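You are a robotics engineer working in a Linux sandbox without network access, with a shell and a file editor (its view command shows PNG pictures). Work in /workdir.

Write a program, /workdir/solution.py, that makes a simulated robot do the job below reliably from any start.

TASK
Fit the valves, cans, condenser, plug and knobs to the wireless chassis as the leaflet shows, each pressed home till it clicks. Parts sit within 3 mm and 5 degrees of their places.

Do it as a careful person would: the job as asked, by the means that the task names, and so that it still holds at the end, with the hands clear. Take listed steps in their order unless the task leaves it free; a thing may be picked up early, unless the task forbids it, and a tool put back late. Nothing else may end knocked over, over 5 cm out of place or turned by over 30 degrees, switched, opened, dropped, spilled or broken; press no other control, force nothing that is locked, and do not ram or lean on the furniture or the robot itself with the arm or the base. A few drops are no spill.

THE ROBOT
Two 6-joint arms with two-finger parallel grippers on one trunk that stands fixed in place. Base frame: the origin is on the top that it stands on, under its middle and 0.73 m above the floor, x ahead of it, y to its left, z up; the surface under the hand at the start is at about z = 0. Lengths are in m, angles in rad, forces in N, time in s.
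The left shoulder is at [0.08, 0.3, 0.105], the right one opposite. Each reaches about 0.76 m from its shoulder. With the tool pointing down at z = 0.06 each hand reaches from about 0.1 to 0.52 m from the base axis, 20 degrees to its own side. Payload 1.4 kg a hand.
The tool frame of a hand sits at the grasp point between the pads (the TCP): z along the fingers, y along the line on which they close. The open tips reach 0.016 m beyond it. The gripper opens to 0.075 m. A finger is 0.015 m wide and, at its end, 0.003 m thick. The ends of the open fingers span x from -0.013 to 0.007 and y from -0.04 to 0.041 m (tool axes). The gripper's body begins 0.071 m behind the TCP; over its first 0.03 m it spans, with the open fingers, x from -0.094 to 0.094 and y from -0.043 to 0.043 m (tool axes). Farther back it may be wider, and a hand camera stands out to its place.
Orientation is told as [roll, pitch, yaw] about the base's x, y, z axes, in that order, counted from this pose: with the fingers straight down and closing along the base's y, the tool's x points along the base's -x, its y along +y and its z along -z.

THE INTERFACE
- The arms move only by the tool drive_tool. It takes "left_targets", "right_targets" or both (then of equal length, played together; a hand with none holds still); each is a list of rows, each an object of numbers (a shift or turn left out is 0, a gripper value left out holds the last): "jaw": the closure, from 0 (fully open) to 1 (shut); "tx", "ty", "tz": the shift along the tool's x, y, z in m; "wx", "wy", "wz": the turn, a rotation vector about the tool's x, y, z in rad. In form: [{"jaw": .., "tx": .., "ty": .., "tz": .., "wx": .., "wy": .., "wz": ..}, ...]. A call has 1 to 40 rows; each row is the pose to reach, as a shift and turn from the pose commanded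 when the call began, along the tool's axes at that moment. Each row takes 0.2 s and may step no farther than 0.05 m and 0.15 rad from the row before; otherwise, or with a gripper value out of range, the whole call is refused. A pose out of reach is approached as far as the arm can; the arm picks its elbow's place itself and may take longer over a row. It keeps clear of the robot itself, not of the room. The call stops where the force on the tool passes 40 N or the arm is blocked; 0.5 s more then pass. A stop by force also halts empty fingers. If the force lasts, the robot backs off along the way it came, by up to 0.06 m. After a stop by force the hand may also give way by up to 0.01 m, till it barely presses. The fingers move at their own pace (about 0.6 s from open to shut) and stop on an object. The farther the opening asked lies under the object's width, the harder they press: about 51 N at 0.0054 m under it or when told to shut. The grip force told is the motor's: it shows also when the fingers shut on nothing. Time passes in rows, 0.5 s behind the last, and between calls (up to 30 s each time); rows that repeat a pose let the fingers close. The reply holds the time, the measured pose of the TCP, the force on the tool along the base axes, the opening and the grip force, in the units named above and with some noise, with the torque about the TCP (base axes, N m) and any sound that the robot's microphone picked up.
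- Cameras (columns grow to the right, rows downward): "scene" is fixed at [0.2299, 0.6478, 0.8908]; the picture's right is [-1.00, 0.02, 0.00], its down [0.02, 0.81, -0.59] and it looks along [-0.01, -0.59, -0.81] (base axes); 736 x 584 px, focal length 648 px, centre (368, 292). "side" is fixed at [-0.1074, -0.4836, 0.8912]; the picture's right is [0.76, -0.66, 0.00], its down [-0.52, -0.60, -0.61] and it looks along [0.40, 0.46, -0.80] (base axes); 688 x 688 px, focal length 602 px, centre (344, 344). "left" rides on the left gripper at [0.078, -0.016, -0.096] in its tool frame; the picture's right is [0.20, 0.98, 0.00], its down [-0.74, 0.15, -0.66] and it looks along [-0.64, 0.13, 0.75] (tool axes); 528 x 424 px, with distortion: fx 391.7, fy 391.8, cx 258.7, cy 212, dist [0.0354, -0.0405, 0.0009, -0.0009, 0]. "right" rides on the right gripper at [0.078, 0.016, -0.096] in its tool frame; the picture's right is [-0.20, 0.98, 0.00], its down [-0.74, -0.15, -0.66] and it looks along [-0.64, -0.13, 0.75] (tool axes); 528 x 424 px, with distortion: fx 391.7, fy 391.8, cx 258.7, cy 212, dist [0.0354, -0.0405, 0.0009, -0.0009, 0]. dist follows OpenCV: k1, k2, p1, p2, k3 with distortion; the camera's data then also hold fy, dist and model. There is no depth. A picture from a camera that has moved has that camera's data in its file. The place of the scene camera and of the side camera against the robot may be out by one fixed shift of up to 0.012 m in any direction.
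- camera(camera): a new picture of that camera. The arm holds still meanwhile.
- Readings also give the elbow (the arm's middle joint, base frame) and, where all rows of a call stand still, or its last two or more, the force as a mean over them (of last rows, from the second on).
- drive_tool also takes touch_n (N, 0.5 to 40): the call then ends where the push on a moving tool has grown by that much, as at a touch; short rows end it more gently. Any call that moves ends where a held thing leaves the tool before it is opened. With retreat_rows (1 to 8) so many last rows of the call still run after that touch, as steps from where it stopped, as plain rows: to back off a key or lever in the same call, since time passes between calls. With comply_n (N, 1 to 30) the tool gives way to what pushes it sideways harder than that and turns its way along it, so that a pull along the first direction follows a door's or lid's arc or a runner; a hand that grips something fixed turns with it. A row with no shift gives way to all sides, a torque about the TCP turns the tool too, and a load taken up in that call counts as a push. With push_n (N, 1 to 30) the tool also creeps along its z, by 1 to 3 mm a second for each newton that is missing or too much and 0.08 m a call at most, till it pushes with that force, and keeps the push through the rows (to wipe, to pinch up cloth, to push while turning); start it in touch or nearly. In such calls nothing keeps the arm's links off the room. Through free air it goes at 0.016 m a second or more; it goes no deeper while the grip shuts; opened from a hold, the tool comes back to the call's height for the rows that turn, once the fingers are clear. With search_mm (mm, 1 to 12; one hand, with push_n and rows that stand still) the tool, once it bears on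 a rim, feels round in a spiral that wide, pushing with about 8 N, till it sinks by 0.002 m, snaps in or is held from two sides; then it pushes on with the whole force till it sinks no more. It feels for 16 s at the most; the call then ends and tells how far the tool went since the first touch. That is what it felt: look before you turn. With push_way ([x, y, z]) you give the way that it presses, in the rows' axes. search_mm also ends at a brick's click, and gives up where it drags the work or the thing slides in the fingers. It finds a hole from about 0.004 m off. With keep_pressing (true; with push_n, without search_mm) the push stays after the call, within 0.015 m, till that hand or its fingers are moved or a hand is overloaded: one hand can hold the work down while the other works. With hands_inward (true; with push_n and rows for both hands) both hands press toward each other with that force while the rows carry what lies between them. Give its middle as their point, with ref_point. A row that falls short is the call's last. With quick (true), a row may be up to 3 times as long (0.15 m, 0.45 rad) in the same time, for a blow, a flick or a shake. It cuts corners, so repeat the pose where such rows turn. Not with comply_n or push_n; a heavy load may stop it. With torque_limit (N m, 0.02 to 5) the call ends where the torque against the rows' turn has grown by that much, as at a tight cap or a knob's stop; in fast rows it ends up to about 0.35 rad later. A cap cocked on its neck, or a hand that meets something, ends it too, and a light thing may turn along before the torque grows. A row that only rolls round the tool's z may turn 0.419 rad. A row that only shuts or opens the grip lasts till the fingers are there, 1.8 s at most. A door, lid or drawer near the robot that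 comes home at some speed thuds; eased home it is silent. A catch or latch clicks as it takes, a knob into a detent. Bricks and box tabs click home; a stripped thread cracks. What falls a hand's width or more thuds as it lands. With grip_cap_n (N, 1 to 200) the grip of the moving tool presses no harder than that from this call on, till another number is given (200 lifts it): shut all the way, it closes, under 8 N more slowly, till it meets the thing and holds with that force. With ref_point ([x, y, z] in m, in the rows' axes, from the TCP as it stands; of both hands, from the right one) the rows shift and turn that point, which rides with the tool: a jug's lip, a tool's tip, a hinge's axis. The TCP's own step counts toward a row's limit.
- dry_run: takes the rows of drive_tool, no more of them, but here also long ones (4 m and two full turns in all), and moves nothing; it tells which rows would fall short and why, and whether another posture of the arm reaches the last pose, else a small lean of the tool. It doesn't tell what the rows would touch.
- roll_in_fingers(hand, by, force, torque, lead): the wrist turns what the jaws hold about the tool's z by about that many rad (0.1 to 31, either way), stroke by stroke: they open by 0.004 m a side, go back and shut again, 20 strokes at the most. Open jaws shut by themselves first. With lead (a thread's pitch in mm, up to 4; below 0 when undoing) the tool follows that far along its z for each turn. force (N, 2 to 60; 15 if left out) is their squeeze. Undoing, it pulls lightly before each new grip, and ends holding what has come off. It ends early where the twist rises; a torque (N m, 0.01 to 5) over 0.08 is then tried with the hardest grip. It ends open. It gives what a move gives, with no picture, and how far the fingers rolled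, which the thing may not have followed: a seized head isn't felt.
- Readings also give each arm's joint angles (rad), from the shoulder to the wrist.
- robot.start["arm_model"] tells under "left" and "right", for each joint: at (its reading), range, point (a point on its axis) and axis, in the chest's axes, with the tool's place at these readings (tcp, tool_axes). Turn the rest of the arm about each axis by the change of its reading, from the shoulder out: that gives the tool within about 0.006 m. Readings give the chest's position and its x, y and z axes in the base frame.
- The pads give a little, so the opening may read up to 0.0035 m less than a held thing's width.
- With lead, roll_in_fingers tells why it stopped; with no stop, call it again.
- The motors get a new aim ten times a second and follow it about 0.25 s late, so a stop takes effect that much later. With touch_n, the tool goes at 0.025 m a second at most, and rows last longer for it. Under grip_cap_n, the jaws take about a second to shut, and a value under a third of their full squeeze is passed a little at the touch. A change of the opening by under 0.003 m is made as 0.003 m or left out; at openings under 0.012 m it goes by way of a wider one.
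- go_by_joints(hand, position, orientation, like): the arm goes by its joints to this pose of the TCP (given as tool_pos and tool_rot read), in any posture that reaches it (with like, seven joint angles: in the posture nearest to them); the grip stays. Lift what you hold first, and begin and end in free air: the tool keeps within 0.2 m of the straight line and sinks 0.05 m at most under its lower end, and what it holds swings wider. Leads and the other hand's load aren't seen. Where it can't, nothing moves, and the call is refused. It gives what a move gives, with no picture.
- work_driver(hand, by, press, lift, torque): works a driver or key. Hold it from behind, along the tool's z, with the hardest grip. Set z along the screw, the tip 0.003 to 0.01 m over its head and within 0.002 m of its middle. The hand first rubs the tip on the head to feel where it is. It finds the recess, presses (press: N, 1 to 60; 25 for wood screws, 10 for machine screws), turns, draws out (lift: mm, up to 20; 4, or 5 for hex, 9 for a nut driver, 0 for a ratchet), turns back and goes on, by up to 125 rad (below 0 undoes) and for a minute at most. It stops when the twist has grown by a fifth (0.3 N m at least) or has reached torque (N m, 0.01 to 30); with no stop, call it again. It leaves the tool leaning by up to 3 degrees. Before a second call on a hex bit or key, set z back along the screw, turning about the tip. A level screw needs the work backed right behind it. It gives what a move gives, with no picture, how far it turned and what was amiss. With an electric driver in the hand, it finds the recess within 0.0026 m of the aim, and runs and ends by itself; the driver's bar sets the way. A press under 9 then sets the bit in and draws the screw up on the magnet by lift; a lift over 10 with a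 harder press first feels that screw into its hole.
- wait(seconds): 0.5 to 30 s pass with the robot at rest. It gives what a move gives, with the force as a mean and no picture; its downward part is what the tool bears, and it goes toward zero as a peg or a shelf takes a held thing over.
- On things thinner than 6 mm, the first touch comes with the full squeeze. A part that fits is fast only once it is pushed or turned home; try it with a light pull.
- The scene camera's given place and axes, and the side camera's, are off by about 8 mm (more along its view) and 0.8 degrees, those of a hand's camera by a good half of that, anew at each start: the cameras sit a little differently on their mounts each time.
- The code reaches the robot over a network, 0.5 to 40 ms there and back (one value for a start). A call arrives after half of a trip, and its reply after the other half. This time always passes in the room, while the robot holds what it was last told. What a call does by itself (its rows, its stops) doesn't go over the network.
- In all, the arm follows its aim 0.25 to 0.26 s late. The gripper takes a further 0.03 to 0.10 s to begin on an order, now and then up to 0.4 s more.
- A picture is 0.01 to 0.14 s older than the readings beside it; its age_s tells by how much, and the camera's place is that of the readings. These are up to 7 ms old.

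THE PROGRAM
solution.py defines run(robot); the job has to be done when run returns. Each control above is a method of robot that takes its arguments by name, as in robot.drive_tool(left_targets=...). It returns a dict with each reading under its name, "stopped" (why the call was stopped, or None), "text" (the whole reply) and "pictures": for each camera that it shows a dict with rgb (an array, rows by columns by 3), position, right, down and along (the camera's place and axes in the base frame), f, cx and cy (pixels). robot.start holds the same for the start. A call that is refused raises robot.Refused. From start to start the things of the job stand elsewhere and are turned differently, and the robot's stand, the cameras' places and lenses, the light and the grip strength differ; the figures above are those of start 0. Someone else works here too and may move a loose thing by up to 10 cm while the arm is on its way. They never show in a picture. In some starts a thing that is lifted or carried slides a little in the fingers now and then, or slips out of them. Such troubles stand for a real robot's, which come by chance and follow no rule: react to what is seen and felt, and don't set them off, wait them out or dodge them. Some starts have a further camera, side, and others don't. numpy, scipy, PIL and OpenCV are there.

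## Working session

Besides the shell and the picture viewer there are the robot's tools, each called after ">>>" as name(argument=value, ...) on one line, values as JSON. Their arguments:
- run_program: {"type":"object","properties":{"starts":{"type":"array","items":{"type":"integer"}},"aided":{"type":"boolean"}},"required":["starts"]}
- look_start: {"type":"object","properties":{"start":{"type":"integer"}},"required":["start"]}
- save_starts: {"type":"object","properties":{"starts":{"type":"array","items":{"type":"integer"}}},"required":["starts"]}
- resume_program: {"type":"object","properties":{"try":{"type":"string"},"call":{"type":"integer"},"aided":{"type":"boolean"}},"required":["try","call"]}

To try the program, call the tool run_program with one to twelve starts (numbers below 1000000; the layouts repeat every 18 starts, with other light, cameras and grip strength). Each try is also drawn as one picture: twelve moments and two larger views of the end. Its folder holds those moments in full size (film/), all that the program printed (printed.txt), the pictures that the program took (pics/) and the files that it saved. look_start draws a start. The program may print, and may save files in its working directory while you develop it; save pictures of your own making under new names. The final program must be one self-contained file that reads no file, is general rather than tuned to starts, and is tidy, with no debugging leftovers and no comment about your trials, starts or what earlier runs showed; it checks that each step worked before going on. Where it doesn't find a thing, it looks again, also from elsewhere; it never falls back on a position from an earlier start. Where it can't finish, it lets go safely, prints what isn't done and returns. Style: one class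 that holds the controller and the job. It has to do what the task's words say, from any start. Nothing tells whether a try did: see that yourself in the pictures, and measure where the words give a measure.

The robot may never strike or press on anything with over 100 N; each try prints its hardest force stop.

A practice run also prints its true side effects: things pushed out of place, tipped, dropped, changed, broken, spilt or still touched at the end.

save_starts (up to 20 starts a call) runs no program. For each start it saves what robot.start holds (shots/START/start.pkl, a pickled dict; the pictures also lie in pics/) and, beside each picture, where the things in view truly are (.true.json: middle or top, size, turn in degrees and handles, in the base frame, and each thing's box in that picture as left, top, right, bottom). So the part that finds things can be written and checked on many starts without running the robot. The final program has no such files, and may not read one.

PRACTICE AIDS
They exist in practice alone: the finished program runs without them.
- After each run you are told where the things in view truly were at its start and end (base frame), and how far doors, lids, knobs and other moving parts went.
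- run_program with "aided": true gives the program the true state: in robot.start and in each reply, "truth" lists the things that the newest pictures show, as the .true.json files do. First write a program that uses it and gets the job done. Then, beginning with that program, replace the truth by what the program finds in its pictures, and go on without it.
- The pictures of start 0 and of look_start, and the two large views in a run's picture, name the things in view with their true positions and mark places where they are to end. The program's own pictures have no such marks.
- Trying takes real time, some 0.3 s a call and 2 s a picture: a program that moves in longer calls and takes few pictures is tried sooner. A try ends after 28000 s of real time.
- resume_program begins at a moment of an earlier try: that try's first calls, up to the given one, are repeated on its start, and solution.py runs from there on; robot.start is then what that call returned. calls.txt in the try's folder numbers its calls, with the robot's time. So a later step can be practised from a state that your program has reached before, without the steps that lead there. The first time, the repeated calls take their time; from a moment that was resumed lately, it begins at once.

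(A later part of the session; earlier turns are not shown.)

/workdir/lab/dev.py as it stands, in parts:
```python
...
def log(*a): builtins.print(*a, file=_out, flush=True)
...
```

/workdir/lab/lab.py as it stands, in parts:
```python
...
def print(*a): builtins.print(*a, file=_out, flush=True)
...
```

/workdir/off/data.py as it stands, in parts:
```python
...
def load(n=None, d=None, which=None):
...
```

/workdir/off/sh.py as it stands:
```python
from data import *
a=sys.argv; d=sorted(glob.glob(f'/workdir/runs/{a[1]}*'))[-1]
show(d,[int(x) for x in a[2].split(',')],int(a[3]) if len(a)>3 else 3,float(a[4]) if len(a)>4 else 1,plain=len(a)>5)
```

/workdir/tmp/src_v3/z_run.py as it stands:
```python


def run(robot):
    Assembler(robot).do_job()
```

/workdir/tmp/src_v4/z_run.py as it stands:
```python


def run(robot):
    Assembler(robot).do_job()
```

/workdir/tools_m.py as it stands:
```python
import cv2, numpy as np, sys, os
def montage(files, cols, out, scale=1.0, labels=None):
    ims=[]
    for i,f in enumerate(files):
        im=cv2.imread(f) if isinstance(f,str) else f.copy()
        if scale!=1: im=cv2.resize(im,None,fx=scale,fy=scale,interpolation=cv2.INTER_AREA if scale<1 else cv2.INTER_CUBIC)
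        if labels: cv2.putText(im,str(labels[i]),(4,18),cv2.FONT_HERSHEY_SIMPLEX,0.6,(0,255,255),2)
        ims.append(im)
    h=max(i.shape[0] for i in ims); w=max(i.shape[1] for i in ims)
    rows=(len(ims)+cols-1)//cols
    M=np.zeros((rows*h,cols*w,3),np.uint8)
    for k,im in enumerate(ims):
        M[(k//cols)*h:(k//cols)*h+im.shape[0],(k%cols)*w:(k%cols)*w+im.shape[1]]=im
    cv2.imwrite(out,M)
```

```bash
cd /workdir; python3 off/sum.py 025 | cut -c1-170 | awk '!/no way to grip|IN_THE_WAY slim/ || n++<3'; grep -n "WORK_ON plug" runs/025_start2/out.txt | head -3; awk '/WORK_ON plug/{n++} n==1||n==2' runs/025_start2/out.txt | grep -v "chassis off" | cut -c1-7,19-190 | head -70
```

```text
== 025_start1 1515.4  1957 c742  END [] 
  1445.5 brown knob r c0.4 s-1 rest 12.8/13,9.7/10,1.1/1 F21 tilt 0.5/0 off 0.7
  * 1108.8 IN_THE_WAY plug
  F 21 21 21 24 24 24 24 24 21 21 24 21 | lowerings 000111111213
== 025_start2 2013.7  2532 c975  END [] 
  * 1205.8 ('the grip on the plug is wrong') take:1711 < pass_on:1750 < work_on:1954
  * 1242.8 ('the grip on the plug is wrong') take:1711 < pass_on:1750 < work_on:1954
  * 1280.1 ('the grip on the plug is wrong') take:1711 < pass_on:1750 < work_on:1954
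  * 1321.1 ('the grip on the plug is wrong') take:1711 < pass_on:1750 < work_on:1954
  * 1362.5 ('the grip on the plug is wrong') take:1711 < pass_on:1750 < work_on:1954
  * 1400.1 ('the grip on the plug is wrong') take:1711 < pass_on:1750 < work_on:1954
  * 1448.1 ('the grip on the plug is wrong') take:1711 < pass_on:1750 < work_on:1954
  * 1488.7 ('the grip on the plug is wrong') take:1711 < pass_on:1750 < work_on:1954
  * 1531.7 ('the grip on the plug is wrong') take:1711 < pass_on:1750 < work_on:1954
  * 1572.2 ('the grip on the plug is wrong') take:1711 < pass_on:1750 < work_on:1954
  * 1578.9 SET_ASIDE plug
  F 21 18 21 24 24 21 24 24 21 24 27 21 | lowerings 000111111211
== 025_start3 1852.3  2199 c813  END ['slim glass valve'] 
  * 938.6 LOSE slim glass valve None
  * 938.6 SEEK slim glass valve
  * 991.0 IN_THE_WAY slim glass valve
  * 991.0 ('there is no way to grip the slim glass valve') pick:1736 < work_on:1946
  * 1013.2 IN_THE_WAY slim glass valve
  F 24 21 21 24 24 24 24 24 21 21 21 | lowerings 02011111111
== 025_start10 1692.8  2118 c790  END [] 
  * 604.1 IN_THE_WAY red valve
  * 629.8 SET_ASIDE red valve
  F 21 21 21 24 24 24 21 ? 24 21 18 18 | lowerings 000111112121
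== 025_start12 1559.9  1965 c761  END [] 
  1193.7 plug l c2.5 s30 rest 9.6/10,9.9/10,9.9/10,9.2/10 F24 tilt 1.3/1 off 1.3
  * 1137.6 IN_THE_WAY plug
  F 24 24 24 24 ? 24 24 24 24 18 24 18 | lowerings 000111114211
== 025_start15 1656.3  2095 c795  END [] 
  1257.2 plug l c2.6 s30 rest 9.4/9,9.4/9,9.3/9,9.9/10,7.9/8 F21 tilt 0.1/1 off 0.0
  * 342.3 LOSE can None
  * 342.3 SEEK can
  * 1200.7 IN_THE_WAY plug
  F 24 21 21 21 21 ? ? 24 21 18 21 24 | lowerings 000111115112
651:1126.0  1467 c522  WORK_ON plug
692:1212.4  1561 c560  WORK_ON plug
711:1249.1  1602 c577  WORK_ON plug
1126.0  WORK_ON plug
1126.0   INSPECT plug
1146.6    accept plug rating 0.93 [ 0.2634 -0.3538  0.0169] tilt 90 votes 0.0 moved 1.8
1146.6   plan plug right pass cost 4.5 (-90, 17) w 28.0 (20, 34)
1146.6   PICK plug
1146.6    TAKE right plug
1151.7     jaws right 46.0 -> 45.8 0.1
1154.4     see v163 plug rating 0.97 n 96 moved [-0.4 1.0 -1.3 mm | 0.5 0.2 0.8 deg] tilt 89.7 ('T', [-10, -1, 0], 90)
1154.4     settle [-0.0 1.2 1.1 mm | -1.2 0.3 -0.9 deg] -> [-0.0 1.2 1.1 mm | -1.2 0.3 -0.9 deg] 0
1157.1     settle [0.8 1.0 0.4 mm | -0.1 0.2 -0.3 deg] -> [-0.1 -0.1 0.2 mm | 0.2 -0.1 0.0 deg] 1
1157.1     see v164 plug rating 0.98 n 103 moved [0.4 -0.5 -0.4 mm | 0.6 -0.7 1.0 deg] tilt 89.1 ('T', [-10, -1, 0], 90)
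1157.1     settle [0.4 -1.6 -0.3 mm | -0.8 -0.7 -0.5 deg] -> [0.4 -1.6 -0.3 mm | -0.8 -0.7 -0.5 deg] 0
1158.7     settle [0.6 0.1 -0.1 mm | -0.1 0.0 -0.1 deg] -> [0.6 0.1 -0.1 mm | -0.1 0.0 -0.1 deg] 0
1160.2     settle [0.6 0.2 0.3 mm | 0.2 -0.0 0.1 deg] -> [0.6 0.2 0.3 mm | 0.2 -0.0 0.1 deg] 0
1161.7     jaws right 0.0 -> 27.0 60.0
1164.0    BACK_OUT right
1164.0    see v165 plug rating 0.82 n 79 moved [-1.6 1.3 0.3 mm | -0.7 12.8 0.3 deg] tilt 76.3 ('T', [-10, -1, 9], 97)
1164.0   plan plug right pass cost 4.1 (-77, 19) w 28.0 (20, 34)
1164.0   PASS_ON plug
1172.4    see v166 plug rating 0.91 n 95 moved [3.3 0.7 6.3 mm | 0.8 -3.9 1.4 deg] tilt 78.4 ('T', [-4, -3, 1], 84)
1172.4   plan plug right pass cost 5.2 (-81, 17) w 28.0 (20, 34)
1172.4   PASS_ON plug
1176.0    see v167 plug rating 0.97 n 101 moved [1.9 -0.1 2.5 mm | 0.7 -13.5 -0.4 deg] tilt 71.3 ('T', [-4, -2, -1], 73)
1176.0   plan plug right pass cost 4.6 (-95, 15) w 0.0 (20, 30)
1176.0   PASS_ON plug
1180.1    see v168 plug rating 0.97 n 102 moved [0.3 0.0 0.2 mm | -0.1 -0.8 -0.3 deg] tilt 74.5 ('T', [-4, -3, -1], 75)
1180.1    TAKE left plug
1181.4     jaws left 46.0 -> 44.6 0.1
1187.1     see v169 plug rating 0.93 n 80 moved [-0.2 -1.1 0.0 mm | -0.2 1.3 -0.5 deg] tilt 75.0 ('T', [-5, -3, 0], 75)
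1189.5     settle [-0.5 -2.8 -2.3 mm | -0.1 1.6 -0.8 deg] -> [-0.3 -1.1 -0.2 mm | 0.4 -0.3 0.0 deg] 2
1192.2     settle [0.8 -1.5 0.3 mm | 0.1 -0.0 0.0 deg] -> [0.0 0.9 -0.2 mm | -0.2 -0.0 0.2 deg] 1
1192.2     see v170 plug rating 0.97 n 93 moved [1.1 -0.9 -1.3 mm | -0.2 0.3 0.0 deg] tilt 75.3 ('T', [-4, -2, 0], 75)
1194.5     settle [-1.7 -1.0 -2.4 mm | -0.1 0.2 0.0 deg] -> [-0.7 0.3 0.4 mm | -0.2 -0.1 0.1 deg] 2
1196.0     settle [0.5 -0.6 0.3 mm | 0.1 -0.0 0.0 deg] -> [0.5 -0.6 0.3 mm | 0.1 -0.0 0.0 deg] 0
1199.7     settle [0.9 -1.1 -0.5 mm | -0.1 0.0 0.0 deg] -> [0.0 -0.6 -0.2 mm | -0.1 -0.1 0.2 deg] 2
1205.8     jaws left 0.0 -> 32.0 60.4
1205.8  TROUBLE Trouble('the grip on the plug is wrong') take:1711 < pass_on:1750 < work_on:1954
1205.8  RECOVER
1209.6   jaws left 42.2 -> 42.1 0.0
1209.6   BACK_OUT left
1212.4   BACK_OUT right
1212.4  WORK_ON plug
1212.4   plan plug right pass cost 4.6 (-95, 15) w 0.0 (20, 30)
1212.4   PASS_ON plug
1222.4    see v171 plug rating 0.98 n 99 moved [0.1 -0.2 0.4 mm | 0.1 -1.3 -0.0 deg] tilt 68.4 ('T', [-6, -3, -1], 69)
1222.4    TAKE left plug
1223.7     jaws left 46.0 -> 46.1 0.0
1229.8     see v172 plug rating 0.94 n 83 moved [-0.8 0.3 0.9 mm | -0.5 -0.3 -0.4 deg] tilt 68.7 ('T', [-7, -3, 0], 69)
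1232.1     settle [1.5 0.2 -2.4 mm | 0.0 -0.1 -0.7 deg] -> [0.1 -0.2 0.1 mm | 0.1 0.2 0.1 deg] 2
1233.6     settle [-0.2 -1.1 -0.3 mm | 0.0 0.0 0.1 deg] -> [-0.2 -1.1 -0.3 mm | 0.0 0.0 0.1 deg] 0
1233.6     see v173 plug rating 0.95 n 92 moved [-0.1 -0.1 0.3 mm | -0.7 0.6 0.5 deg] tilt 69.6 ('T', [-8, -2, 0], 69)
1233.6     settle [-0.8 -1.4 -1.2 mm | 0.8 0.6 0.3 deg] -> [-0.8 -1.4 -1.2 mm | 0.8 0.6 0.3 deg] 0
1235.1     settle [0.6 -0.9 -0.3 mm | 0.1 -0.0 -0.1 deg] -> [0.6 -0.9 -0.3 mm | 0.1 -0.0 -0.1 deg] 0
1236.7     settle [0.1 -0.6 -0.2 mm | -0.1 -0.0 -0.0 deg] -> [0.1 -0.6 -0.2 mm | -0.1 -0.0 -0.0 deg] 0
1242.8     jaws left 0.0 -> 32.2 60.0
1242.8  TROUBLE Trouble('the grip on the plug is wrong') take:1711 < pass_on:1750 < work_on:1954
1242.8  RECOVER
1246.5   jaws left 42.2 -> 42.1 0.1
1246.5   BACK_OUT left
1249.1   BACK_OUT right
```

```bash
cd /workdir; grep "accept slim" runs/025_start3/out.txt | head -8| cut -c1-150; awk '/WORK_ON slim/{n++} n==1||n==2' runs/025_start3/out.txt | grep -v "chassis off" | cut -c1-7,19-190 | head -30
```

```text
 221.2   316 c65    accept slim glass valve rating 0.93 [0.2984 0.1937 0.0247] tilt 91 votes 0.0 
 221.2   334 c65   accept slim glass valve rating 0.93 [0.2984 0.1937 0.0248] tilt 91 votes 0.0 moved 0.1
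 976.9  1226 c425     accept slim glass valve rating 0.95 [0.2923 0.1384 0.0149] tilt 91 votes 0.0 
 991.0  1236 c429    accept slim glass valve rating 0.95 [0.2927 0.1386 0.0147] tilt 90 votes 0.0 moved 0.5
1013.2  1257 c436    accept slim glass valve rating 0.95 [0.2926 0.1385 0.015 ] tilt 91 votes 0.0 moved 0.3
1040.8  1281 c444    accept slim glass valve rating 0.95 [0.292  0.1378 0.0149] tilt 91 votes 0.0 moved 0.9
1065.0  1303 c452    accept slim glass valve rating 0.95 [0.2922 0.1384 0.0148] tilt 91 votes 0.0 moved 0.6
1084.5  1324 c458    accept slim glass valve rating 0.95 [0.292  0.1372 0.015 ] tilt 91 votes 0.0 moved 1.2
 919.8  WORK_ON slim glass valve
 919.8   INSPECT slim glass valve
 938.6    LOSE slim glass valve None
 938.6   SEEK slim glass valve
 976.9    accept fat glass valve rating 0.88 [0.3298 0.2713 0.0501] tilt 1 votes 0.0 moved 0.4
 976.9    FIND_PARTS
 976.9     accept slim glass valve rating 0.95 [0.2923 0.1384 0.0149] tilt 91 votes 0.0 
 976.9  WORK_ON slim glass valve
 976.9   INSPECT slim glass valve
 991.0    accept slim glass valve rating 0.95 [0.2927 0.1386 0.0147] tilt 90 votes 0.0 moved 0.5
 991.0   plan slim glass valve left ASIDE cost inf (-180, 2) w 25.8 None
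 991.0   IN_THE_WAY slim glass valve
 991.0   PICK slim glass valve
 991.0  TROUBLE Trouble('there is no way to grip the slim glass valve') pick:1736 < work_on:1946
 991.0  RECOVER
 998.9   BACK_OUT left
 999.6   BACK_OUT right
```

```bash
cd /workdir/off; export OMP_NUM_THREADS=1; grep -n "see v" ../runs/025_start3/out.txt | awk '$2<920' | tail -2 | cut -c1-100; python3 - <<'E'
from data import *
L=pickle.load(open('/workdir/runs/025_start3/log.pkl','rb'))
print([(i,v['time']) for i,v in enumerate(L['views']) if 915<v['time']<995])
for i,v in enumerate(L['views']):
    t=[t for t in v['truth'] or [] if 'slim' in t['name']]
    if t and (i%6==0 or 900<v['time']<980): print(i,v['time'],t[0]['centre'])
    if v['time']>980: break
E
python3 sh.py 025_start2 164,165,166,167,168,170 3; cp ../tmp/m.png ../tmp/m1.png
```

```text
490: 908.0  1167 c403     see v130 grey valve rating 0.88 n 158 moved [0.0 0.5 0.1 mm | -0.4 -0.1 -0
501: 915.5  1180 c409    see v131 grey valve rating 0.86 n 121 moved [0.0 0.4 0.6 mm | -1.5 -0.8 -0.
[(131, 915.5), (132, 917.0), (133, 923.5), (134, 928.1), (135, 938.6), (136, 947.9), (137, 955.8), (138, 960.4), (139, 968.2), (140, 976.9), (141, 982.1), (142, 987.4), (143, 991.0)]
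0 10.9 [0.308, 0.193, 0.025]
6 45.2 [0.308, 0.193, 0.025]
12 73.2 [0.308, 0.193, 0.025]
18 117.7 [0.308, 0.193, 0.025]
24 156.9 [0.308, 0.193, 0.025]
30 184.2 [0.308, 0.193, 0.025]
36 216.6 [0.308, 0.193, 0.025]
42 285.8 [0.308, 0.193, 0.025]
48 331.6 [0.308, 0.193, 0.025]
54 369.1 [0.308, 0.193, 0.025]
60 414.8 [0.308, 0.193, 0.025]
66 449.5 [0.308, 0.193, 0.025]
72 490.6 [0.308, 0.193, 0.025]
78 538.7 [0.308, 0.193, 0.025]
84 590.0 [0.308, 0.193, 0.025]
90 628.0 [0.308, 0.193, 0.025]
96 674.5 [0.308, 0.193, 0.025]
102 723.3 [0.308, 0.193, 0.025]
108 758.0 [0.308, 0.193, 0.025]
114 802.5 [0.308, 0.193, 0.025]
120 842.0 [0.308, 0.193, 0.025]
126 878.4 [0.301, 0.138, 0.014]
130 908.0 [0.301, 0.138, 0.014]
131 915.5 [0.301, 0.138, 0.014]
132 917.0 [0.301, 0.138, 0.014]
133 923.5 [0.301, 0.138, 0.014]
134 928.1 [0.301, 0.138, 0.014]
135 938.6 [0.301, 0.138, 0.014]
136 947.9 [0.301, 0.138, 0.014]
137 955.8 [0.301, 0.138, 0.014]
138 960.4 [0.301, 0.138, 0.014]
139 968.2 [0.301, 0.138, 0.014]
140 976.9 [0.301, 0.138, 0.014]
```

View /workdir/tmp/m1.png

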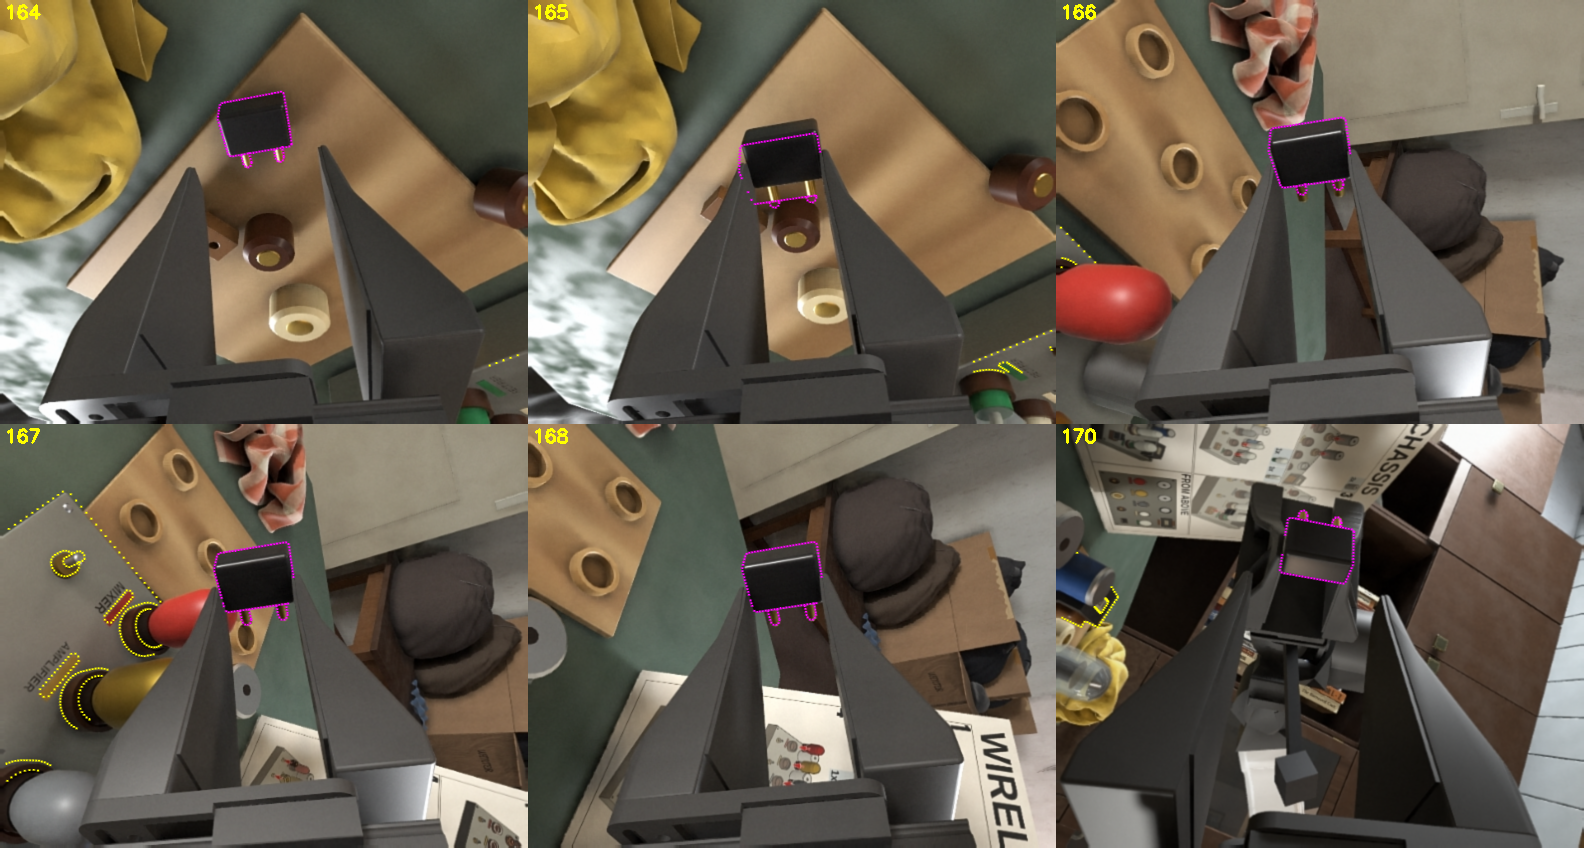

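```bash
cd /workdir && ls && wc -l src/*.py && cat build.sh
```

```text
build.sh
core.py
devlib.py
kin.py
kin0.py
lab
off
pics
rec.py
runs
shots
solution.py
src
start0
tmp
tools_m.py
vis0.py
   442 src/a_base.py
   179 src/b_vision.py
   153 src/b_wfind.py
    90 src/b_xgrips.py
   312 src/c_motion.py
   367 src/d_scene.py
   134 src/e_plan.py
   318 src/f_job.py
     4 src/z_run.py
  1999 total
#!/bin/bash
# usage: build.sh [dev files...]  -> solution.py
cd /workdir; cat src/[a-y]_*.py > solution.py
if [ $# -gt 0 ]; then cat lab/dev.py "$@" >> solution.py; else cat src/z_run.py >> solution.py; fi
cat src/[a-y]_*.py > core.py
```

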